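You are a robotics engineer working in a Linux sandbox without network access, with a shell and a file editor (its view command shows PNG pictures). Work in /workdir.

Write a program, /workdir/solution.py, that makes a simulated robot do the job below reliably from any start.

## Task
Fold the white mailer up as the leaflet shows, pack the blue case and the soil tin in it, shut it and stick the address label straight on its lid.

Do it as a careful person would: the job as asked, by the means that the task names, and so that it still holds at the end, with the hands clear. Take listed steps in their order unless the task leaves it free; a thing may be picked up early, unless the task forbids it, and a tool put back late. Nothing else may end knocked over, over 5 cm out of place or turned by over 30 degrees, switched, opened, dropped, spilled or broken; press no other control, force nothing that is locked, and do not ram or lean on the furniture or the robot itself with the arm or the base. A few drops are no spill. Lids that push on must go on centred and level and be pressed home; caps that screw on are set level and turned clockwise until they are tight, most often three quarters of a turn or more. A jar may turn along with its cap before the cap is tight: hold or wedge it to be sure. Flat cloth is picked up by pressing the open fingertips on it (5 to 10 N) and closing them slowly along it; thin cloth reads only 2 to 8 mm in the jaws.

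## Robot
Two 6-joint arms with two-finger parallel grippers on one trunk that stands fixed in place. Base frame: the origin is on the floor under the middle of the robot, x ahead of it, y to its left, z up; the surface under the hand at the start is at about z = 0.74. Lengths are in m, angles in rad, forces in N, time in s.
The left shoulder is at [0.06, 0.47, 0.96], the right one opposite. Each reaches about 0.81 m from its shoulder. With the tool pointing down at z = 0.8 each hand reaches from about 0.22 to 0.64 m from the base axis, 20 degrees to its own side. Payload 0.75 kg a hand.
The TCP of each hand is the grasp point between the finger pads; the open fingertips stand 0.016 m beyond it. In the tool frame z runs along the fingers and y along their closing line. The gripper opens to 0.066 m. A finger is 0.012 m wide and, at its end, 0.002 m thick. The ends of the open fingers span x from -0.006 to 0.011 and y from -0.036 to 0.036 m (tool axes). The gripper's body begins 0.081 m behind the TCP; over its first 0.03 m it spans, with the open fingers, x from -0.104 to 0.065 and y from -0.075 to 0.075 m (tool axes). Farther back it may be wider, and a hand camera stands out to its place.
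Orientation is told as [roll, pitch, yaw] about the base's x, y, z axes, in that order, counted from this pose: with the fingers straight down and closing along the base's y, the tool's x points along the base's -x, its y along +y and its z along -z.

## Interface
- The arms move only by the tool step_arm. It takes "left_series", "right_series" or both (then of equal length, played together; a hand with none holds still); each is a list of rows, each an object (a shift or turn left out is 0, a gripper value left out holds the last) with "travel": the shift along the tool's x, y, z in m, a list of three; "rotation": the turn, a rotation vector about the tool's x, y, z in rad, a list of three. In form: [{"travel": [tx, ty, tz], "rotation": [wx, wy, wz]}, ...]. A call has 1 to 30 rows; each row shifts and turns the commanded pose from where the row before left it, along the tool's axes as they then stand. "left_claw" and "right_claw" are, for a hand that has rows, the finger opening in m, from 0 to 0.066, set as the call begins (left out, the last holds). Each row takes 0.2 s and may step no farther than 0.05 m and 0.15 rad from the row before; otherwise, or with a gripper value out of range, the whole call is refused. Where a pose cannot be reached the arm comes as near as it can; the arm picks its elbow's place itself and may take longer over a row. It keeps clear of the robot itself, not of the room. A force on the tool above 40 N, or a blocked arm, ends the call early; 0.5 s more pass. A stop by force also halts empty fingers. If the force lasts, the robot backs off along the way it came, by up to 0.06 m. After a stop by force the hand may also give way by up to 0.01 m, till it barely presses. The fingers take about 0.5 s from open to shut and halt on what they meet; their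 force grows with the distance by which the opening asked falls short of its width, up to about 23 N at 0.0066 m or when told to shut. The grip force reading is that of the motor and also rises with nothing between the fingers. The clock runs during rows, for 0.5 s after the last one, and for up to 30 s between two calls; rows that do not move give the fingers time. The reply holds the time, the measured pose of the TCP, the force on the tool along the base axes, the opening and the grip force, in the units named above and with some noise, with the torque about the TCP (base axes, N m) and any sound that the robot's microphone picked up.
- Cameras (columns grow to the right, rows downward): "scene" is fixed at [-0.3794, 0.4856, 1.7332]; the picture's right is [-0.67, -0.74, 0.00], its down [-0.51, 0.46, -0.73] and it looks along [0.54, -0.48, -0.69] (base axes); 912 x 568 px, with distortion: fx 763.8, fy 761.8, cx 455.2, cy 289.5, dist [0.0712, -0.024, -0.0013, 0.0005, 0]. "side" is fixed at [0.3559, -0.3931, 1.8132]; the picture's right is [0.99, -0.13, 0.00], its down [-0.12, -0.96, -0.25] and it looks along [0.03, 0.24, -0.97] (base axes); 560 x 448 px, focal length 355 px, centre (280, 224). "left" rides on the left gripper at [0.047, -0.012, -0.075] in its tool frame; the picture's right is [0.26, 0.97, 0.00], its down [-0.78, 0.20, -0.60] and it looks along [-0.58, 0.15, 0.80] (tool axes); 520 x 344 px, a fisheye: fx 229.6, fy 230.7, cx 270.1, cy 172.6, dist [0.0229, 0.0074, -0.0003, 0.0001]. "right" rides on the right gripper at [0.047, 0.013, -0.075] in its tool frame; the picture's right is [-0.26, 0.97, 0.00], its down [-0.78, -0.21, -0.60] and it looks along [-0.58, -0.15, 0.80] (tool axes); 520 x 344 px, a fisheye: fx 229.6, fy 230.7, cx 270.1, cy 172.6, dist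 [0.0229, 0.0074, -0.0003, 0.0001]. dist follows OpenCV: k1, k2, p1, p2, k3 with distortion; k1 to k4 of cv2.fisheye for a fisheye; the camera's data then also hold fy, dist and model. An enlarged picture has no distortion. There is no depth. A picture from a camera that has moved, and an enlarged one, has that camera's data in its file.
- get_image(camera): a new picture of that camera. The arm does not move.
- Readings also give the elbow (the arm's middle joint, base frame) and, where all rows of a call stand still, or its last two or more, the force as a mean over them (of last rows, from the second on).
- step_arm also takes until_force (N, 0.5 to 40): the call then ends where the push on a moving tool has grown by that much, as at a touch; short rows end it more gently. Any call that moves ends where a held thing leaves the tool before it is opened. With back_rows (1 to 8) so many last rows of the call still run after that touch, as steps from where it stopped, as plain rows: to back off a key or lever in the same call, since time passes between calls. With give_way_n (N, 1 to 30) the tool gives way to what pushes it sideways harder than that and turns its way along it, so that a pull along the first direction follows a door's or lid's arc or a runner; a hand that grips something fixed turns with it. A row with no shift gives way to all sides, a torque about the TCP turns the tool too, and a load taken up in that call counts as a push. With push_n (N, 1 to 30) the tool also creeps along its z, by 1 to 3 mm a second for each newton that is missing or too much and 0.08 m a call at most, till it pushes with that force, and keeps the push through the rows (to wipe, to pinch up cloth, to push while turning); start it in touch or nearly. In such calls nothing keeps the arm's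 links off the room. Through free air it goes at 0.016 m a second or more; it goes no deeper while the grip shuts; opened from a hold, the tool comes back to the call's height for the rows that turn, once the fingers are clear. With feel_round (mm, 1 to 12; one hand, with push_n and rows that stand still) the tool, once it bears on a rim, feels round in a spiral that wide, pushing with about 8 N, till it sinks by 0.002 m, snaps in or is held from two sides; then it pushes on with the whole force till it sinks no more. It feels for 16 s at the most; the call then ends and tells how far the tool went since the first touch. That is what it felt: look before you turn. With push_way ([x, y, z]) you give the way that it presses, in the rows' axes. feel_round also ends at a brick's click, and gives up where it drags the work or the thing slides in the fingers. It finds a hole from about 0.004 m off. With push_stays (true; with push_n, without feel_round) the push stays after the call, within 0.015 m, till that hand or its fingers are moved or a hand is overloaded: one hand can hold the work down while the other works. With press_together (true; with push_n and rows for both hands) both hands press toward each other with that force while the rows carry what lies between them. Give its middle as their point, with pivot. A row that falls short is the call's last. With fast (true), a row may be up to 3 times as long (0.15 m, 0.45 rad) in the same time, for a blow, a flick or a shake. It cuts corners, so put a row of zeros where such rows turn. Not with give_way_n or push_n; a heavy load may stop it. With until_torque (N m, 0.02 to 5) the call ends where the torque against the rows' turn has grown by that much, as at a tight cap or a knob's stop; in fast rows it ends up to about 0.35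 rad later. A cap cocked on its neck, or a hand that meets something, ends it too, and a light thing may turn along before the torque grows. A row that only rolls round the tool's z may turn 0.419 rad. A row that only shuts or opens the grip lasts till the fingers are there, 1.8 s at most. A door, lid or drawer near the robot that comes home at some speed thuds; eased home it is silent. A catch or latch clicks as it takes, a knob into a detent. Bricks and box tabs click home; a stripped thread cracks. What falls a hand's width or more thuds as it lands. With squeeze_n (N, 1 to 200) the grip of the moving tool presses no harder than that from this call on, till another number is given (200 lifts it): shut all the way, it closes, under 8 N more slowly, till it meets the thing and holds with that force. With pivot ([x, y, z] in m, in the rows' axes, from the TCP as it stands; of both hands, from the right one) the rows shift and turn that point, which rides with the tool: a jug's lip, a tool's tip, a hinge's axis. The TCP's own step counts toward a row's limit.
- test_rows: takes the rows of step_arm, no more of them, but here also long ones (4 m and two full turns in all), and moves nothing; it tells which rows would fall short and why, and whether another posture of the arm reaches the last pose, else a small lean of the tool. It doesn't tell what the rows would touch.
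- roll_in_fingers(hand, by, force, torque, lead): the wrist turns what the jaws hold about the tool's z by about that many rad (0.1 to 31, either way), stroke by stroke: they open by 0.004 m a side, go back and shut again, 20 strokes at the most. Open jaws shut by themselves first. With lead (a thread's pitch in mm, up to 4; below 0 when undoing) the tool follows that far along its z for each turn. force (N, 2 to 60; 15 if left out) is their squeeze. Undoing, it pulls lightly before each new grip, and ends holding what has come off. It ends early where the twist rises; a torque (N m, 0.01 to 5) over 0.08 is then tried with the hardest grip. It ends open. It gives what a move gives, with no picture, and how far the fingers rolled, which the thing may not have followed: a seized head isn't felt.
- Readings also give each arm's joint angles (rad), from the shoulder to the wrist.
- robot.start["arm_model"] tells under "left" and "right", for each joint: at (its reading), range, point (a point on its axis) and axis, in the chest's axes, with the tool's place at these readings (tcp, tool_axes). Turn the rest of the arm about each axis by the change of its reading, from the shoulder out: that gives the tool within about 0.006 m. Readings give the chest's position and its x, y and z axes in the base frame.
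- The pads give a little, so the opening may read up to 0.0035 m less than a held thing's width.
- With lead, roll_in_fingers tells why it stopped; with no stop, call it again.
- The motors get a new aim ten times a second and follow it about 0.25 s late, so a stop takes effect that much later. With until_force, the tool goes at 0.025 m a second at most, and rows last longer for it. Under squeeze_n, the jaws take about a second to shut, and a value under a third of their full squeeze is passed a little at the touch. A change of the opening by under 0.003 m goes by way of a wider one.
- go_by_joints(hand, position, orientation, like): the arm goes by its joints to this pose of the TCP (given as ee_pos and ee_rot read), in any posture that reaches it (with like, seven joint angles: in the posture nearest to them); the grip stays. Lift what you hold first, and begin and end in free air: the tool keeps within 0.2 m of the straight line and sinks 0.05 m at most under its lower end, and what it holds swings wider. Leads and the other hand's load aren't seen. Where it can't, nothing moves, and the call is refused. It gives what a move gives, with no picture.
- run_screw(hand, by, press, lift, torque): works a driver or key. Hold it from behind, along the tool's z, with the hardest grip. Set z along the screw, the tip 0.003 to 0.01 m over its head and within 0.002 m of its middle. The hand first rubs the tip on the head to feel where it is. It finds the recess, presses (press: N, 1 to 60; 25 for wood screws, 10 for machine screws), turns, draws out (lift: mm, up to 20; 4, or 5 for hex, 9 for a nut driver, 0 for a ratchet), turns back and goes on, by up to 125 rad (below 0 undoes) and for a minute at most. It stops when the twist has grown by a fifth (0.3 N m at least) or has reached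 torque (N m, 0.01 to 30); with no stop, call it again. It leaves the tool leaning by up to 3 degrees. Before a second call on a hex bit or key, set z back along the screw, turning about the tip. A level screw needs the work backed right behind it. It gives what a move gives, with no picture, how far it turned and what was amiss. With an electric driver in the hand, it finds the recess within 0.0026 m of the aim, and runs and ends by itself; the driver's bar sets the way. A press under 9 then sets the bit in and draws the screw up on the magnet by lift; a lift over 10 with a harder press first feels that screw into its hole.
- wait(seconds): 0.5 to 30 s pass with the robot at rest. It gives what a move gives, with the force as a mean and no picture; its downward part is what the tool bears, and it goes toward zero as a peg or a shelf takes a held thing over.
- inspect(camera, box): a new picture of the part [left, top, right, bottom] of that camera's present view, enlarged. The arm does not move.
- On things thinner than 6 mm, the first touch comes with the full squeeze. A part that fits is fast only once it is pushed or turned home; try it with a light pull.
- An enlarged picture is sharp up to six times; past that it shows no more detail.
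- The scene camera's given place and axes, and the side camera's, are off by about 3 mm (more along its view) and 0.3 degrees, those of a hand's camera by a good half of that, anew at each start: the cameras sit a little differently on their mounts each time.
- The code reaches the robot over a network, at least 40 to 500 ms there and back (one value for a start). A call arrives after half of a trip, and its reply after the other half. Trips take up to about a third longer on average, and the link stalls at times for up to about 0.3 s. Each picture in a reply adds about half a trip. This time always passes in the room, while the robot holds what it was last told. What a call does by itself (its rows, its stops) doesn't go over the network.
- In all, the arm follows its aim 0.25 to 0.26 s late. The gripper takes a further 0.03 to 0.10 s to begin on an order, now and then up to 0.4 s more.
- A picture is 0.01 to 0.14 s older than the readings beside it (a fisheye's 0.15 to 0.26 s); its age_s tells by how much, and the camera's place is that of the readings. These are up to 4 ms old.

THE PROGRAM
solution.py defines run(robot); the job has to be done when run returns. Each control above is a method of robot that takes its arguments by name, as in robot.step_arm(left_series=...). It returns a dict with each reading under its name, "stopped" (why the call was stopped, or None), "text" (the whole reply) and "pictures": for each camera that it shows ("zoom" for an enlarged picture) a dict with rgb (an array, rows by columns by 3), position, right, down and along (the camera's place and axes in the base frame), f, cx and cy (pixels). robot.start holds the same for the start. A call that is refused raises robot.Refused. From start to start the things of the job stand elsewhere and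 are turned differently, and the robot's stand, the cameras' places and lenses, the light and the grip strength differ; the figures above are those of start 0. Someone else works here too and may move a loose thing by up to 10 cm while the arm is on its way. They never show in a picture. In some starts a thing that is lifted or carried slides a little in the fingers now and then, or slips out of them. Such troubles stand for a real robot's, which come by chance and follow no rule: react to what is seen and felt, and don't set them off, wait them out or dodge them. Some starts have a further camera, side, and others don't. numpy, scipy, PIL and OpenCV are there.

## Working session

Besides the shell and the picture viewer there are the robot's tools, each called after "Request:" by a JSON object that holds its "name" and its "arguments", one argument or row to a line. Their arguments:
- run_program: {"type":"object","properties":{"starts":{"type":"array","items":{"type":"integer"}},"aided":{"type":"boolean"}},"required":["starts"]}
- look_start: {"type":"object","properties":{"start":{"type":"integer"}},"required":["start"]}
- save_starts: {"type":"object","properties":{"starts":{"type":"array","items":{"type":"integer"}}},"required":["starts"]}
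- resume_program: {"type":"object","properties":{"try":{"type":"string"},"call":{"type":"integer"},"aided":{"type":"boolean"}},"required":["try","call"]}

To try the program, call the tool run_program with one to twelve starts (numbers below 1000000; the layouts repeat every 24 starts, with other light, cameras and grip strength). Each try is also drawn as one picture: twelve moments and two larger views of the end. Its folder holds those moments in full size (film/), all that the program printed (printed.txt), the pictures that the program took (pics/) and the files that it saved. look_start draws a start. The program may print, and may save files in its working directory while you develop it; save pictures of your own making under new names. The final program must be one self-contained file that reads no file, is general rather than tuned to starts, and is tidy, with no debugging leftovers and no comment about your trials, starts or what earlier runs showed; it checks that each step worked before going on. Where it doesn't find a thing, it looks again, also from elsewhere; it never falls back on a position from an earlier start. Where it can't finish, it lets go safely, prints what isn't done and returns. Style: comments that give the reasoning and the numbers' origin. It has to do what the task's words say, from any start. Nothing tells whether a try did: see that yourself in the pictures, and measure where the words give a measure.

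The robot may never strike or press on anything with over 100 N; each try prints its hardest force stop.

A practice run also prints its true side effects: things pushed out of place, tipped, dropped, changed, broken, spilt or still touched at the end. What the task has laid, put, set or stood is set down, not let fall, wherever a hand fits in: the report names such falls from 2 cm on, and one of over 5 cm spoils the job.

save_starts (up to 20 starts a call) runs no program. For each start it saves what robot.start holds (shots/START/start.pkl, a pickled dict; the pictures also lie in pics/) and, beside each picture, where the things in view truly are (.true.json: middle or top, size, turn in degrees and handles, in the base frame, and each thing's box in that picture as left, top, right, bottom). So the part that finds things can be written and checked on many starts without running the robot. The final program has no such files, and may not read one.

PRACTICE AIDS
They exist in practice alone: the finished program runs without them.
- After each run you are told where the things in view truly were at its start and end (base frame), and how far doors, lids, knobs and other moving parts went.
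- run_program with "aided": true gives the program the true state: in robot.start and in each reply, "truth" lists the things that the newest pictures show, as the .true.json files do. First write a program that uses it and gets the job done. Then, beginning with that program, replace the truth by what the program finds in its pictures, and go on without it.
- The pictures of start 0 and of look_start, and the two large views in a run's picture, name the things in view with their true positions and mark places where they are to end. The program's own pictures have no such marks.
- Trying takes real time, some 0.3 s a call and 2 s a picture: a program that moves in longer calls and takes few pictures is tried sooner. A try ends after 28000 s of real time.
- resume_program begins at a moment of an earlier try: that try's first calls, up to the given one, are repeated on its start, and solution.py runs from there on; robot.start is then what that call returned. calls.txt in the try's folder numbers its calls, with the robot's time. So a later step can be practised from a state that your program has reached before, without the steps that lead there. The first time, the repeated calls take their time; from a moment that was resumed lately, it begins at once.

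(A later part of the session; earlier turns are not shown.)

```bash
cd /workdir; wc -l src/*.py; ls dev
```

```text
  140 src/p1_geometry.py
  143 src/p2_arm.py
  194 src/p3_shapes.py
  236 src/p4_vision.py
  273 src/p5_motion.py
  299 src/p6_folding.py
  310 src/p7_closing.py
  208 src/p8_planning.py
  158 src/p9_job.py
 1961 total
B.py
C.py
D.py
L.py
__pycache__
arm.py
bot.py
build.py
ed.py
env.py
fit0.py
fold.py
geo.py
hook.py
kin0.py
klog.txt
lib0.py
mock.py
opt.py
p.py
plan_test.py
run1.py
seq.py
tr.sh
util.py
```

```bash
cd /workdir; cat src/p1*.py src/p2*.py
```

```text
"""Fold the white mailer, pack the blue case and the soil tin, shut it and stick the label on.

Card springs back to about 0.55 of the angle it was folded to, so each flap is first prised off
the table and folded well past its place. The rolled side walls then lock the tray, the things go
in, the lid is creased and steered shut, and the label is laid on and wiped down. The cameras
measure the mailer before and after each step, and a step that did not take is done again.

Lengths are in mm, angles in degrees (joints in rad), forces in N. The room frame is the base
frame with z counted from the table top. The mailer's frame lies in the middle of its floor, with
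X along its length and Y toward its lid. A side is +1 for right and -1 for left, both for the
hands and for the mailer's two ends.
"""
import copy
import itertools
import re
from collections import Counter, namedtuple
from contextlib import suppress
from functools import partial

import cv2
import numpy as np
from scipy.ndimage import distance_transform_edt, map_coordinates, minimum_filter
from scipy.spatial import cKDTree
from scipy.spatial.transform import Rotation

X, Y, Z = np.eye(3)
ZERO = np.zeros(3)
TABLE = 740.0 * Z       # the table top in the base frame, from the task
SIDES = (1, -1)


class Setback(Exception):
    """A step went wrong in a way that another try may mend."""


class Stuck(Exception):
    """The job cannot go on."""


# ---------------------------------------------------------------------------------------------
# Geometry
# ---------------------------------------------------------------------------------------------

def unit(v):
    return v / np.linalg.norm(v, axis=-1, keepdims=True)


def wrap(angle, period=360):
    return (angle + period / 2) % period - period / 2


def turn(axis, angle):
    """Rotation matrices about a unit axis, for one angle or an array of them."""
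    a = np.radians(angle)[..., None, None]
    K = np.array([[0, -axis[2], axis[1]], [axis[2], 0, -axis[0]], [-axis[1], axis[0], 0]])
    return np.eye(3) + np.sin(a) * K + (1 - np.cos(a)) * (K @ K)


def rotvec(R):
    return Rotation.from_matrix(R).as_rotvec()


def rotation(w):
    return Rotation.from_rotvec(w).as_matrix()


def polar(u, v, angle):
    """The direction that lies `angle` from u toward v."""
    return u * np.cos(np.radians(angle)) + v * np.sin(np.radians(angle))


def sweep(first, last, step):
    """Even values after `first` up to `last`, no more than `step` apart."""
    return np.linspace(first, last, max(1, int(np.ceil(abs(last - first) / step))) + 1)[1:]


def grid(*axes):
    return np.stack(np.meshgrid(*axes, indexing="ij"), -1).reshape(-1, len(axes))


class Pose:
    """A place with axes, or an array of them. Calling it maps points out of its frame."""

    def __init__(self, p=ZERO, R=np.eye(3)):
        self.p, self.R = np.asarray(p, float), np.asarray(R, float)

    def __call__(self, points):
        points = np.asarray(points, float)
        return points @ np.swapaxes(self.R, -1, -2) + (self.p[..., None, :] if points.ndim > 1 else self.p)

    def __matmul__(self, other):
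        return Pose(self.p + (self.R @ other.p[..., None])[..., 0], self.R @ other.R)

    def __add__(self, shift):
        return Pose(self.p + shift, self.R)

    def __getitem__(self, index):
        return Pose(self.p[index], self.R[index])

    def inverse(self):
        return Pose(R=np.swapaxes(self.R, -1, -2)) @ Pose(-self.p)

    def back(self, distance):
        """Drawn back along its own z, which for a hand is along the fingers."""
        return self + -distance * self.R[..., 2]

    def line(self, other, step, swing):
        """Poses on the straight way to `other`, at most `step` mm and `swing` degrees apart."""
        shift, w = other.p - self.p, rotvec(self.R.T @ other.R)
        parts = sweep(0, 1, 1 / max(np.linalg.norm(shift) / step, np.degrees(np.linalg.norm(w)) / swing, 1))
        return [Pose(self.p + u * shift, self.R @ rotation(u * w)) for u in parts]


def stack(poses):
    return Pose([a.p for a in poses], [a.R for a in poses])


def flat(x, y, yaw):
    """Frames that lie on the table."""
    return Pose(np.stack([x, y, np.zeros_like(x)], -1), turn(Z, yaw))


def about(point, axis, angle):
    R = turn(axis, angle)
    return Pose(point - R @ point, R)


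def twist(point, axis):
    """Velocity at the origin and spin of a unit turn about an axis through a point."""
    return np.concatenate([np.cross(point, axis), axis], -1)


def tool(fingers, closing, bulk):
    """Tool axes from the fingers' direction, their closing line and the side of the bulky mount."""
    z = unit(np.asarray(fingers, float))
    y = unit(closing - z * (z @ closing))
    x = np.cross(y, z)
    return np.c_[x, y, z] if x @ bulk < 0 else np.c_[-x, -y, z]


# ---------------------------------------------------------------------------------------------
# Arms. A hand's pose has the tool's axes and lies in the middle between the fingertips.
# ---------------------------------------------------------------------------------------------

TIP = np.array([2.5, 0.0, 16.0])        # that middle, from the TCP (the task's finger figures)
DOWN = np.diag([-1.0, 1.0, -1.0])       # tool axes at roll = pitch = yaw = 0
# Links, from arm_model. With all joints at zero the arm points straight up.
UPPER_ARM, FOREARM, WRIST = np.array([59.5, 0.0, 300.0]), 300.0, 199.8
JOINT_AXES = (Z, Y, Y, Z, Y, Z)
# The ranges of arm_model, less room for the reading errors, a stretched elbow and a straight wrist.
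JOINT_LOW = np.radians([-168, -98, 22, -168, 10, -169])
JOINT_HIGH = np.radians([168, 66, 172, 168, 121, 169])
STIFFNESS = 1e3 * np.array([80, 200, 190, 20, 100, 50])     # N mm per rad, from the sag under load


def block(x, y, z):
    """Points on the faces of a box, about 10 mm apart."""
    points = grid(*[np.linspace(a, b, 2 + int((b - a) / 11)) for a, b in (x, y, z)])
    return points[((points == points.min(0)) | (points == points.max(0))).any(1)]


# The gripper behind its fingers, measured in the pictures: rail, plate, camera, mount and motor.
GRIPPER = np.vstack([block((-20, 25), (-76, 76), (-99, -73)), block((-35, 32), (-50, 50), (-104, -97)),
                     block((45, 66), (-22, 22), (-94, -71)), block((-110, -35), (-26, 26), (-137, -94)),
                     block((-35, 20), (-22, 22), (-215, -99))]) - TIP
BULK = np.r_[grid([-110], [-26, 26], [-137, -115, -94]), grid([-20, 25], [-76, 76], [-73]), [(66, 0, -71)]] - TIP
# One finger of the shut gripper: a wedge that grows from 12 x 2 mm to 57 x 26 mm.
FINGER = np.array([(x * min(6 + 0.34 * d, 28.5), y, -d) for d in range(0, 90, 6) for x in (-1, -0.5, 0, 0.5, 1)
                   for y in (0.08 * d, min(2 + 0.47 * d, 26))])


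def gripper_points(gap):
    return np.vstack([(FINGER + gap / 2 * Y) * (1, s, 1) for s in SIDES] + [GRIPPER])


def fingertip(place, R, toward, gap):
    """The pose that puts the lowest corner of one fingertip, that toward a direction, at a place."""
    corner = (-6 * np.clip(R[2, 0] / 0.1, -1, 1), np.sign(R[:, 1] @ toward) * (gap / 2 + 1), 0)
    return Pose(place - R @ corner, R)


Move = namedtuple("Move", "hand poses claw push contact")


class Hand:
    """One arm: its kinematics, the errors of its readings and what it was last told."""

    def __init__(self, start, side):
        self.side, self.name = side, "right" if side > 0 else "left"
        shoulder = np.add(start["arm_model"][self.name]["point"][1], start["chest position"])
        self.shoulder = 1e3 * shoulder - TABLE
        self.offset = np.zeros(6)       # true joints less read ones; the hand's camera finds them
        # Friction and weight keep each joint short of its aim. That lag is learnt on the way, as
        # weights of the terms of lag_terms(), beginning with what is usual for these arms.
        self.lag = 1e-3 * np.array([[0, 5, 0], [0, 11, 16], [0, 10, 9], [0, 3, 25], [0, 3, 14], [0, 5, 0]], float)
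        self.lag_doubt = np.array([np.diag([2e-3, 3e-3, 8e-3]) ** 2] * 6)
        self.read(start)
        self.rest()
        self.claw = self.gap

    def to(self, *poses, claw=None, push=None, contact=ZERO):
        """A move through poses; if given, with a new opening, and a new force at a point of the hand."""
        return Move(self, poses, claw, None if push is None else tuple(push), tuple(contact))

    def read(self, reply):
        tcp = Pose(1e3 * np.array(reply[self.name + "_ee_pos"]) - TABLE,
                   Rotation.from_euler("xyz", reply[self.name + "_ee_rot"]).as_matrix() @ DOWN)
        self.told = tcp @ Pose(TIP)
        self.q = self.joints(self.told)         # steadier than the joint readings
        self.gap = 1e3 * reply[self.name + "_finger_gap"]
        self.posture = reply[self.name + "_joint angles"]

    def rest(self):
        """At the start and after a stop the robot aims at about where the hand is."""
        self.aim, self.goal, self.aim_known = self.told, self.pose(), False
        self.way, self.push = np.zeros(6), ZERO

    def pose(self):
        return self.chain(self.q + self.offset)[0]

    def chain(self, q):
        """The hand's pose and the joints' twists, for one set of joints or an array of them."""
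        frame, twists = Pose(self.shoulder), []
        links = (ZERO, UPPER_ARM, FOREARM * Z, ZERO, ZERO, WRIST * Z + TIP)
        for axis, angle, link in zip(JOINT_AXES, np.moveaxis(np.degrees(q), -1, 0), links):
            frame = frame @ Pose(R=turn(axis, angle))
            twists.append(twist(frame.p, frame.R @ axis))
            frame = frame @ Pose(link)
        return frame, np.stack(twists, -2)

    def joints(self, pose):
        """Joints for poses, with the elbow up and the wrist bent down."""
        w = pose(-TIP - WRIST * Z) - self.shoulder
        upper, crook = np.linalg.norm(UPPER_ARM), np.arctan2(UPPER_ARM[0], UPPER_ARM[2])
        d = np.clip(np.linalg.norm(w, axis=-1), 10, upper + FOREARM - 1e-3)
        heading, pitch = np.arctan2(w[..., 1], w[..., 0]), np.arctan2(np.hypot(w[..., 0], w[..., 1]), w[..., 2])
        lift = pitch - np.arccos((upper ** 2 + d * d - FOREARM ** 2) / (2 * upper * d)) - crook
        slope = pitch + np.arccos((FOREARM ** 2 + d * d - upper ** 2) / (2 * FOREARM * d))
        M = turn(Y, -np.degrees(slope)) @ turn(Z, -np.degrees(heading)) @ pose.R
        return np.stack([heading, lift, slope - lift, np.arctan2(M[..., 1, 2], M[..., 0, 2]),
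                         np.arccos(np.clip(M[..., 2, 2], -1, 1)), np.arctan2(M[..., 2, 1], -M[..., 2, 0])], -1)

    def leeway(self, pose):
        """Degrees to the nearest joint limit, or like room to the robot's plate; below zero is out of reach."""
        q = self.joints(pose)
        # The robot keeps off its plate by the pose that it reads. test_rows puts that limit at
        # x = 168 and z = 100; 10 mm are added.
        corners = self.chain(q - self.offset)[0](BULK)
        room = np.maximum(corners[..., 0] - 178, corners[..., 2] - 110).min(-1)
        return np.minimum(np.degrees(np.minimum(q - JOINT_LOW, JOINT_HIGH - q).min(-1)), room / 2)

    def torques(self, q, point, force):
        """What the joints bear for a force at a point of the hand, in N mm."""
        pose, twists = self.chain(q)
        return twists @ np.r_[force, np.cross(pose(point), force)]

    def lag_terms(self, q):
        """For each joint: a constant, the way it last moved, and the lever of the hand's weight."""
        return np.c_[np.ones(6), self.way, self.torques(q, -110 * Z, Z) / 400]

    def aims(self, path, pushes, contact):
        """What to command so that the soft joints follow a path and press with given forces."""
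        at, aims = self.q + self.offset, []
        self.run = np.zeros(6)          # how far each joint has gone one way
        for q, push in zip(path, pushes):
            moves = np.abs(q - at) > 7e-4
            way = np.where(moves, np.sign(q - at), self.way)
            self.run = np.where(way == self.way, self.run, 0) + moves * np.abs(q - at)
            self.way, at = way, np.where(moves, q, at)
            lead = (self.lag * self.lag_terms(q)).sum(1) + self.torques(q, contact, push) / STIFFNESS
            aims.append(self.chain(q - self.offset + lead)[0])
        return aims

    def learn(self):
        """Kalman update of the lag after a move through free air."""
        lags, terms = self.joints(self.aim) - self.q, self.lag_terms(self.q + self.offset)
        for j in np.flatnonzero((self.run > 3e-3) & self.aim_known):
            P = self.lag_doubt[j] + np.diag([7e-4, 3e-4, 0]) ** 2
            gain = P @ terms[j] / (terms[j] @ P @ terms[j] + 1.5e-3 ** 2)
            self.lag[j] += gain * (lags[j] - terms[j] @ self.lag[j])
            self.lag_doubt[j] = P - np.outer(gain, terms[j] @ P)
```

```bash
cd /workdir; cat src/p3*.py src/p4*.py
```

```text
# ---------------------------------------------------------------------------------------------
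# Models of the things, measured in enlarged pictures
# ---------------------------------------------------------------------------------------------

CARD = 3.0      # the card's thickness; the creases lie half way through it
Panel = namedtuple("Panel", "parent hinge axis outline")


def mirrored(half):
    return half + [(-x, y) for x, y in reversed(half)]


def mailer_panels():
    """The flat blank. A crease's angle counts from flat, and grows as its panel folds inward."""
    panels = {
        "floor": Panel(None, None, None, mirrored([(93, -59), (93, 59)])),
        "front": Panel("floor", (0, -59), -X, mirrored([(0, -108), (11, -117.3), (90, -117.3), (90, -59)])),
        "back": Panel("floor", (0, 59), X, mirrored([(90, 59), (90, 117)])),
        "lid": Panel("back", (0, 117), X, mirrored([(82.5, 117), (82.5, 231.5)])),
        "tuck": Panel("lid", (0, 231.5), X, mirrored([(78.5, 231.5), (78.5, 262.5), (76.8, 271), (72, 278),
                                                     (65, 282.8), (56.5, 284.5)])),
    }
    ear = [(90, 62), (146.3, 66), (146.3, 99.3), (121, 113.5), (90, 115.3)]
    inner = [(158, 57), (216, 53.8), (216, 43), (219.5, 41), (219.5, 21), (216, 19)]
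    for s in SIDES:
        for name, parent, x, outline in (
                ("front ear", "front", 90, [(x, -y) for x, y in ear]),
                ("back ear", "back", 90, ear),
                ("wing", "lid", 82.5, [(82.5, 120), (92, 122), (99, 126), (107, 132), (114, 140), (121, 149),
                                       (132.5, 168.5), (132.5, 208.5), (82.5, 225.5)]),
                ("outer", "floor", 93, [(93, -60.8), (151, -60.8), (151, 60.8), (93, 60.8)]),
                ("rim", ("outer", s), 151, [(151, -58), (158, -57), (158, 57), (151, 58)]),
                ("inner", ("rim", s), 158, inner + [(x, -y) for x, y in reversed(inner)])):
            panels[name, s] = Panel(parent, (s * x, 0), -s * Y, [(s * x, y) for x, y in outline])
    return panels


def side_wall(s, outer, rim, inner):
    return {("outer", s): outer, ("rim", s): rim, ("inner", s): inner}


def rolled_wall(s):
    """With its tabs in their slots, the inner wall hangs straight down."""
    return side_wall(s, 90, 80, 100)


class Shape:
    """Flat panels joined by creases. Its state holds its place, its turn and each crease's angle."""

    def __init__(self, panels, thickness=0.0, **state):
        self.panels, self.thickness = panels, thickness
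        self.names = list(panels)
        self.state = dict.fromkeys(["x", "y", "z", "roll", "pitch", "yaw"] + self.names[1:], 0.0)
        self.state.update(state)
        creases = {name: (np.array([*p.hinge, 0]), p.axis) for name, p in panels.items() if p.parent}
        rim, face, self.hulls = [], [], []
        for i, (name, panel) in enumerate(panels.items()):
            corners = np.c_[panel.outline, np.zeros(len(panel.outline))]
            if np.cross(corners, np.roll(corners, -1, 0))[:, 2].sum() < 0:
                corners = corners[::-1]
            joints = [creases[n] for n in creases if name in (n, panels[n].parent)]
            for a, b in zip(corners, np.roll(corners, -1, 0)):
                cut = not any(np.abs(np.cross([a - c, b - c], axis)).max() < 0.1 for c, axis in joints)
                count = int(round(np.linalg.norm(b - a) / 7))
                rim += [(i, cut, *(a + (b - a) * (k + 0.5) / count), *np.cross(unit(b - a), Z)) for k in range(count)]
            hull = cv2.convexHull(corners[:, :2].astype(np.float32))[:, 0]
            normals = unit((np.roll(hull, -1, 0) - hull)[:, ::-1] * (1, -1))
            self.hulls.append((normals.T, (normals * hull).sum(1)))
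            inside = grid(*[np.arange(a + 3, b, 6) for a, b in zip(hull.min(0), hull.max(0))])
            face += [(i, x, y, 0) for x, y in inside[self.covers(i, inside, -2)]]
        self.rim, self.face = np.array(rim), np.array(face)

    def __getitem__(self, key):
        return self.state[key]

    def but(self, changes):
        """A copy with other values in its state."""
        other = copy.copy(self)
        other.state = {**self.state, **changes}
        return other

    def frame(self):
        return flat(self["x"], self["y"], self["yaw"])

    def covers(self, index, points, margin=0.0):
        normals, distances = self.hulls[index]
        return (points[:, :2] @ normals < distances + margin).all(1)

    def folds(self):
        """Each panel's frame within the shape's own."""
        frames = {None: Pose()}
        for name, panel in self.panels.items():
            hinge = about(np.array([*panel.hinge, self.thickness / 2]), panel.axis, self[name]) if panel.parent else Pose()
            frames[name] = frames[panel.parent] @ hinge
        return frames

    def frames(self):
        """The panels' frames in the room."""
        body = self.frame() @ Pose(self["z"] * Z, turn(X, self["roll"]) @ turn(Y, self["pitch"]))
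        folds = self.folds()
        return body @ stack([folds[name] for name in self.names])

    def points(self):
        """Points all over the panels, in the room."""
        both = np.vstack([self.face, self.rim[:, [0, 2, 3, 4]]])
        return (self.frames()[both[:, 0].astype(int)] @ Pose(both[:, 1:] + self.thickness / 2 * Z)).p

    def carried_by(self, crease):
        """Which panels move with a crease."""
        moved = {crease}
        for name, panel in self.panels.items():
            if panel.parent in moved:
                moved.add(name)
        return np.array([name in moved for name in self.names])

    def twists(self, key, frames):
        """How each panel moves per mm or degree of one value of the state."""
        moved = np.ones(len(self.names))
        if key in ("x", "y", "z"):
            return np.outer(moved, np.eye(6)["xyz".index(key)])
        if key in self.panels:
            frame, panel = frames[self.names.index(key)], self.panels[key]
            point, axis, moved = frame((*panel.hinge, self.thickness / 2)), frame.R @ panel.axis, self.carried_by(key)
        else:
            point, axis = frames.p[0], frames.R[0][:, ("roll", "pitch", "yaw").index(key)]
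        return np.outer(moved, np.radians(twist(point, axis)))

    def hits(self, frames, eye, points):
        """For each panel, how far behind each point the line of sight meets it (inf for never)."""
        depth = np.full((len(self.names), len(points)), np.inf)
        distance = np.linalg.norm(points - eye, axis=1)
        inward = frames.inverse()
        for i, (origin, local) in enumerate(zip(inward(eye), inward(points))):
            t = (self.thickness / 2 - origin[2]) / (local[:, 2] - origin[2] + 1e-9)
            met = (t > 0) & self.covers(i, origin + t[:, None] * (local - origin), 1.0)
            depth[i, met] = ((t - 1) * distance)[met]
        return depth

    def edges(self, frames, eye, panels=None):
        """Points of the outline that should show from `eye`.

        Returns their panels, their places, the outward direction square to the line of sight,
        and whether they stand against the background rather than against more card.
        """
        rim = self.rim if panels is None else self.rim[panels[self.rim[:, 0].astype(int)]]
        index, cut = rim[:, 0].astype(int), rim[:, 1] > 0
        at = frames[index] @ Pose(rim[:, 2:5] + self.thickness / 2 * Z)
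        outward, normal, sight = (at.R @ rim[:, 5:, None])[..., 0], at.R[..., 2], unit(at.p - eye)
        facing = -(normal * sight).sum(1)
        across = unit(np.cross(np.cross(normal, outward), sight))
        across *= np.sign((across * outward).sum(1))[:, None]
        # A cut edge shows where the near face ends, a crease where its rounded back does; both
        # look 0.7 mm smaller than they are.
        points = at.p + self.thickness / 2 * np.where(cut[:, None], np.sign(facing)[:, None] * normal, across)
        points -= 0.7 * outward
        inside, beyond = np.split(self.hits(frames, eye, np.r_[points - 2 * across, points + 4 * across]), 2, axis=1)
        inside[index, np.arange(len(index))] = beyond[index, np.arange(len(index))] = np.inf
        free = np.isinf(beyond.min(0))
        brown = cut & ((outward * sight).sum(1) < -0.35) & (beyond.min(0) > -2)
        shows = (inside.min(0) > -1) & (np.abs(facing) > 0.2) & (free | brown)
        return index[shows], points[shows], across[shows], free[shows]


def rectangle(width, length, sign=1):
    """Points round a rectangle, with the direction in which it grows brighter (sign 1: inward)."""
    sides = [(u * half + v * t, -sign * u) for u, v, half, span in ((X, Y, width / 2, length / 2), (Y, X, length / 2, width / 2))
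             for t in np.arange(2 - span, span - 1)]
    return np.array(sides + [(-p, -n) for p, n in sides])[..., :2]


class Thing:
    """A loose thing, known by the outline of its top in one colour layer of the pictures."""

    def __init__(self, name, size, layer, outline, base):
        self.name, self.size, self.layer, self.outline = name, np.array(size), layer, outline
        self.frame = Pose(base * Z)         # under its middle
        self.round = layer == "grey"
        self.grip, self.placed = None, False

    def points(self):
        return self.frame(block(*[(-half, half) for half in self.size[:2] / 2], (0, self.size[2])))


BOARD, FEEDER = 8.0, 75.0       # heights of the board under the case and the tin, and of the label feeder


def loose_things():
    """The case has a blue frame round a white sticker; the grey tin shows only by its circle."""
    circle = np.array([(22 * polar(X, Y, a), polar(X, Y, a)) for a in range(0, 360, 3)])[..., :2]
    return (Thing("blue case", (100, 34, 18), "blue", np.r_[rectangle(100, 34), rectangle(87, 24, -1)], BOARD),
            Thing("soil tin", (44, 44, 18), "grey", circle, BOARD),
            Thing("address label", (70, 85, 0), "red", rectangle(70, 85), FEEDER))


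# ---------------------------------------------------------------------------------------------
# Vision: the models' outlines are fitted to the edges in the pictures
# ---------------------------------------------------------------------------------------------

# Spreads (mm along, and rad about, a camera's axes). The mounts' are those that the task gives.
FIXED_MOUNT = np.r_[3, 3, 6, np.radians([0.3, 0.3, 0.3])]
HAND_MOUNT = np.r_[1.7, 1.7, 2.5, np.radians([0.2, 0.2, 0.2])]
FIXED_SHAKE = np.r_[1.0, 1.0, 1.0, np.radians([0.01, 0.01, 0.05])]      # left over in one picture
HAND_SHAKE = np.r_[0.5, 0.5, 0.5, np.radians([0.15, 0.15, 0.15])]
JOINT_SPREAD = np.radians([1.5, 1.5, 1.5, 3, 3, 3])


class Camera:
    def __init__(self, hand=None):
        self.hand = hand
        self.error = np.zeros(6)        # of its mount


class View:
    """One picture, with its lens and its place."""

    def __init__(self, picture, camera):
        self.camera, self.shake = camera, np.zeros(6)
        self.lens = {key: picture.get(key) for key in ("f", "fy", "cx", "cy", "dist", "model")}
        self.told = Pose(1e3 * np.array(picture["position"]) - TABLE,
                         np.c_[picture["right"], picture["down"], picture["along"]])
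        if camera.hand:
            self.q, self.told = camera.hand.q, camera.hand.told.inverse() @ self.told
        self.rgb = np.asarray(picture["rgb"])
        r, g, b = np.moveaxis(cv2.GaussianBlur(self.rgb.astype(np.float32), (0, 0), 0.7), -1, 0)
        # Shade changes a colour's level but hardly its ratios. The table's green stands about 0.3
        # above the mean of red and blue, card about 0; r + b - g sets the two furthest apart.
        self.green = np.clip(((g - (r + b) / 2) / ((r + g + b) / 3 + 10) - 0.06) / 0.08, 0, 1) * (g > r)
        self.white = r + b - g
        self.layers = {"blue": 2 * (b - r) / (b + r + 40), "red": np.log(r + 30), "grey": 3 * np.log(r + g + b + 90)}
        # The arms are the only dark grey things near the card.
        self.dark = (self.white < 0.36 * np.percentile(self.white[::4, ::4], 99)) & (self.green < 0.5)

    def pose(self):
        hand, error = self.camera.hand, self.camera.error + self.shake
        mount = self.told @ Pose(error[:3], rotation(error[3:]))
        return hand.chain(self.q + hand.offset)[0] @ mount if hand else mount

    def pixels(self, points):
        x, y, z = np.moveaxis(self.pose().inverse()(points), -1, 0)
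        lens = self.lens
        if lens["model"] == "fisheye":
            r = np.hypot(x, y) + 1e-9
            angle = np.arctan2(r, z)
            scale = angle * np.polyval(np.r_[lens["dist"][::-1], 1], angle ** 2) / r
            u, v = np.where(angle < 1.1, x * scale, 1e3), y * scale     # black beyond 1.1 rad
        else:
            u, v = x / np.maximum(z, 1), y / np.maximum(z, 1)
            if lens["dist"] is not None:
                k1, k2, p1, p2, k3 = lens["dist"]
                r2 = np.minimum(u * u + v * v, 1)
                scale = np.polyval([k3, k2, k1, 1], r2)
                u, v = (u * scale + 2 * p1 * u * v + p2 * (r2 + 2 * u * u),
                        v * scale + 2 * p2 * u * v + p1 * (r2 + 2 * v * v))
        return np.stack([lens["f"] * u + lens["cx"], (lens["fy"] or lens["f"]) * v + lens["cy"]], -1)

    def sample(self, points, *layers):
        """Each layer's values at points of the room; nan outside the picture."""
        where = np.moveaxis(self.pixels(points)[..., ::-1], -1, 0)
        return [map_coordinates(layer, where, np.float32, order=1, cval=np.nan) for layer in layers]


Match = namedtuple("Match", "panel points across offset found open")


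def card_edges(view, points, across, reach):
    """Looks for the end of something white within `reach` of each point, along `across`.

    Returns the offsets of the edges, which were found, and which points the robot doesn't hide.
    """
    pixel = np.median(np.linalg.norm(points - view.pose().p, axis=1)) / view.lens["f"]
    step = np.clip(0.6 * pixel, 0.5, 2)
    n, far = int(np.ceil(reach / step)), int(np.ceil(4.5 / step)) + 2
    offsets = np.arange(-n - far, n + far + 1) * step
    white, green, dark = view.sample(points[:, None] + offsets[:, None] * across[:, None],
                                     view.white, view.green, view.dark)

    def shifted(layer, k):
        return layer[:, far + k:far + k + 2 * n + 1]

    inner, drop = shifted(white, -2), shifted(white, -2) - shifted(white, 2)
    robot = dark > 0.5
    good = (drop > 0.17 * inner + 4) & (shifted(green, -3) < 0.5) & ~shifted(robot, -3) & ~shifted(robot, far)
    offsets = offsets[far:-far]
    best = np.where(good, drop / (1 + 0.5 * (offsets / reach) ** 2), 0).argmax(1)
    found = good[np.arange(len(best)), best]
    hidden = shifted(robot, -far)[:, n] | shifted(robot, far)[:, n] | np.isnan(drop[:, n])
    return offsets[best], found, found | ~hidden


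def match(view, shape, frames, reach, panels=None):
    index, points, across, _ = shape.edges(frames, view.pose().p, panels)
    if len(index) == 0:
        return Match(index, points, across, np.zeros(0), index > 0, index > 0)
    return Match(index, points, across, *card_edges(view, points, across, reach))


def fit(views, shape, spreads, reaches=(10, 6, 3, 3), prior=None, calibrate=False):
    """Moves the values named in `spreads` until the shape's outline lies on the edges.

    This is robust Gauss-Newton with each value tied to its prior by its spread. To calibrate, the
    cameras' mounts and the arms' joint offsets move as well. Returns the spreads that remain.
    """
    keys, prior = list(spreads), prior or dict(shape.state)
    values = np.array([shape[key] - prior[key] for key in keys])
    unknowns = [(values, [spreads[key] for key in keys])]
    unknowns += [(view.shake, HAND_SHAKE if view.camera.hand else FIXED_SHAKE) for view in views]
    for camera in dict.fromkeys(view.camera for view in views if calibrate):
        unknowns.append((camera.error, HAND_MOUNT if camera.hand else FIXED_MOUNT))
        if camera.hand:
            unknowns.append((camera.hand.offset, JOINT_SPREAD))
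    ends = np.cumsum([len(vector) for vector, _ in unknowns])
    columns = {id(vector): slice(end - len(vector), end) for (vector, _), end in zip(unknowns, ends)}
    tie = np.concatenate([spread for _, spread in unknowns]) ** -2.0
    for reach in reaches:
        frames, rows, offsets = shape.frames(), [], []
        twists = np.array([shape.twists(key, frames) for key in keys])
        for view in views:
            m = match(view, shape, frames, reach)
            lever = np.c_[m.across, np.cross(m.points, m.across)][m.found]
            J, eye, hand = np.zeros((len(lever), len(tie))), view.pose(), view.camera.hand
            J[:, :len(keys)] = np.einsum("kni,ni->nk", twists[:, m.panel[m.found]], lever)
            J[:, columns[id(view.shake)]] = -lever @ np.r_[np.c_[eye.R.T, np.zeros((3, 3))], twist(eye.p, eye.R.T)].T
            if calibrate:
                J[:, columns[id(view.camera.error)]] = J[:, columns[id(view.shake)]]
                if hand:
                    J[:, columns[id(hand.offset)]] = -lever @ hand.chain(view.q + hand.offset)[1].T
            rows.append(J)
            offsets.append(m.offset[m.found])
        J, offsets = np.vstack(rows), np.concatenate(offsets)
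        now, change = np.concatenate([vector for vector, _ in unknowns]), np.zeros(len(tie))
        for scale in reach * np.array([1, 0.6, 0.4, 0.3]):
            # Neighbouring points share their errors, so each counts as good to 1.5 mm only.
            weight = 1 / (1 + ((offsets - J @ change) / scale) ** 2) ** 2 / 1.5 ** 2
            H = J.T @ (J * weight[:, None]) + np.diag(tie)
            change = np.linalg.solve(H, J.T @ (weight * offsets) - tie * now)
        for vector, _ in unknowns:
            vector += change[columns[id(vector)]]
        shape.state.update({key: prior[key] + value for key, value in zip(keys, values)})
    return dict(zip(keys, np.sqrt(np.diag(np.linalg.inv(H)))))


def agreement(views, shape, panels=None, reach=2.5):
    """How many points of the outline lie on edges, and how many are open to view."""
    frames = shape.frames()
    matches = [match(view, shape, frames, reach, panels) for view in views]
    return (sum((m.found / (1 + (m.offset / reach) ** 2)).sum() for m in matches),
            sum(m.open.sum() for m in matches))


def search(views, shape, xs, ys, yaws):
    """Copies of the shape, best first, put where it would hide the table and have green round it."""
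    places = grid(shape["x"] + xs, shape["y"] + ys, shape["yaw"] + yaws)
    moves, scores = flat(*places.T) @ shape.frame().inverse(), np.zeros(len(places))
    frames, step = shape.frames(), xs[1] - xs[0]
    for view in views:
        _, points, across, free = shape.edges(frames, view.pose().p)
        if free.sum() < 10:
            continue
        keep = np.flatnonzero(free)[::1 + free.sum() // 70]
        blur = 0.4 * step * view.lens["f"] / np.linalg.norm(frames.p[0] - view.pose().p)
        for sign, layer in ((1, view.green), (-1, ~view.dark - 2.5 * view.green)):
            probes = (points + sign * 0.7 * step * across)[keep]
            scores += np.nan_to_num(view.sample(moves(probes), cv2.GaussianBlur(layer, (0, 0), blur))[0]).mean(1)
    while scores.max() > -np.inf:
        best = places[scores.argmax()]
        yield shape.but(dict(zip(("x", "y", "yaw"), best)))
        scores[(np.abs(places - best) < 2.5 * np.array([step, step, yaws[1] - yaws[0]])).all(1)] = -np.inf


def locate(views, shape, span, swing):
    """The place within `span` mm and `swing` degrees where the shape's outline fits best."""
    found = []
    shifts = np.arange(-span, span + 1, 20)
    for guess in itertools.islice(search(views, shape, shifts, shifts, np.arange(-swing, swing + 1, 10)), 8):
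        for view in views:
            view.shake[:] = 0
        fit(views, guess, dict(x=30, y=30, yaw=10), (25, 15, 8, 4, 3))
        found.append((agreement(views, guess)[0], guess))
    return max(found, key=lambda pair: pair[0])[1]


def scan(views, shape, crease):
    """Tries a crease at all its angles and keeps that at which the panels it carries fit best."""
    options = [{crease: angle} for angle in range(-10, 131, 5)]
    if crease[0] == "outer":
        # A side wall is locked, or else its three creases have sprung back about alike.
        options = [rolled_wall(crease[1])] + [side_wall(crease[1], angle, 0.8 * curl * angle, 10 + curl * angle)
                                              for angle in range(0, 76, 8) for curl in (0.4, 0.8, 1.2)]
    scores = []
    for option in options:
        found, shown = agreement(views, shape.but(option), shape.carried_by(crease), 4)
        scores.append(found - 0.4 * shown - abs(option[crease] - shape[crease]) / 20)
    shape.state.update(options[np.argmax(scores)])


def spot(views, thing, centre, span, base):
    """Where the thing's top shows best within `span` of a centre, if it stands at height `base`.

    Each picture is laid onto the plane of that top. The score is the mean agreement, up to 1,
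    between the directions of the slopes there and those of the outline, in the pictures that see
    it best. A round thing may be lighter or darker than what lies behind, so its directions count
    with doubled angles. Returns the score and the thing's frame.
    """
    cell, half = 1.5, 38
    axis = cell * np.arange(-int(span / cell) - half, int(span / cell) + half + 1)
    plane = grid(centre[0] + axis, centre[1] + axis, [base + thing.size[2]]).reshape(len(axis), len(axis), 3)
    power, fields = 1 + thing.round, []
    for view in views:
        pixel = np.linalg.norm(view.pose().p - plane[len(axis) // 2, len(axis) // 2]) / view.lens["f"]
        layer = cv2.GaussianBlur(view.layers[thing.layer], (0, 0), max(0.5 * cell / pixel, 0.3))
        slope = np.nan_to_num(np.tensordot([1, 1j], np.gradient(view.sample(plane, layer)[0]), 1))
        field = (slope / (np.abs(slope) + 0.03)) ** power
        fields.append(np.stack([field.real, field.imag], -1).astype(np.float32))

    def template(yaw):
        points, normals = (thing.outline @ [1, 1j] * np.exp(1j * np.radians(yaw))).T
        drawn = np.zeros((2 * half + 1, 2 * half + 1), complex)
        np.add.at(drawn, tuple(np.rint(np.array([points.real, points.imag]) / cell + half).astype(int)), normals ** power)
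        return cv2.GaussianBlur(np.stack([drawn.real, drawn.imag], -1).astype(np.float32), (0, 0), 0.6) / len(points)

    total, best = sum(fields), (-np.inf,)
    for yaw in [0] if thing.round else range(0, 180, 2):
        _, score, _, (j, i) = cv2.minMaxLoc(cv2.matchTemplate(total, template(yaw), cv2.TM_CCORR))
        best = max(best, (score, i, j, yaw))
    _, i, j, yaw = best
    scores = [(field[i:i + 2 * half + 1, j:j + 2 * half + 1] * template(yaw)).sum() for field in fields]
    # Of the two turns that look alike, that with y away from the robot suits the label on its feeder.
    return np.mean(sorted(scores)[-2:]), Pose((*plane[i + half, j + half, :2], base), turn(Z, yaw - 180))
```

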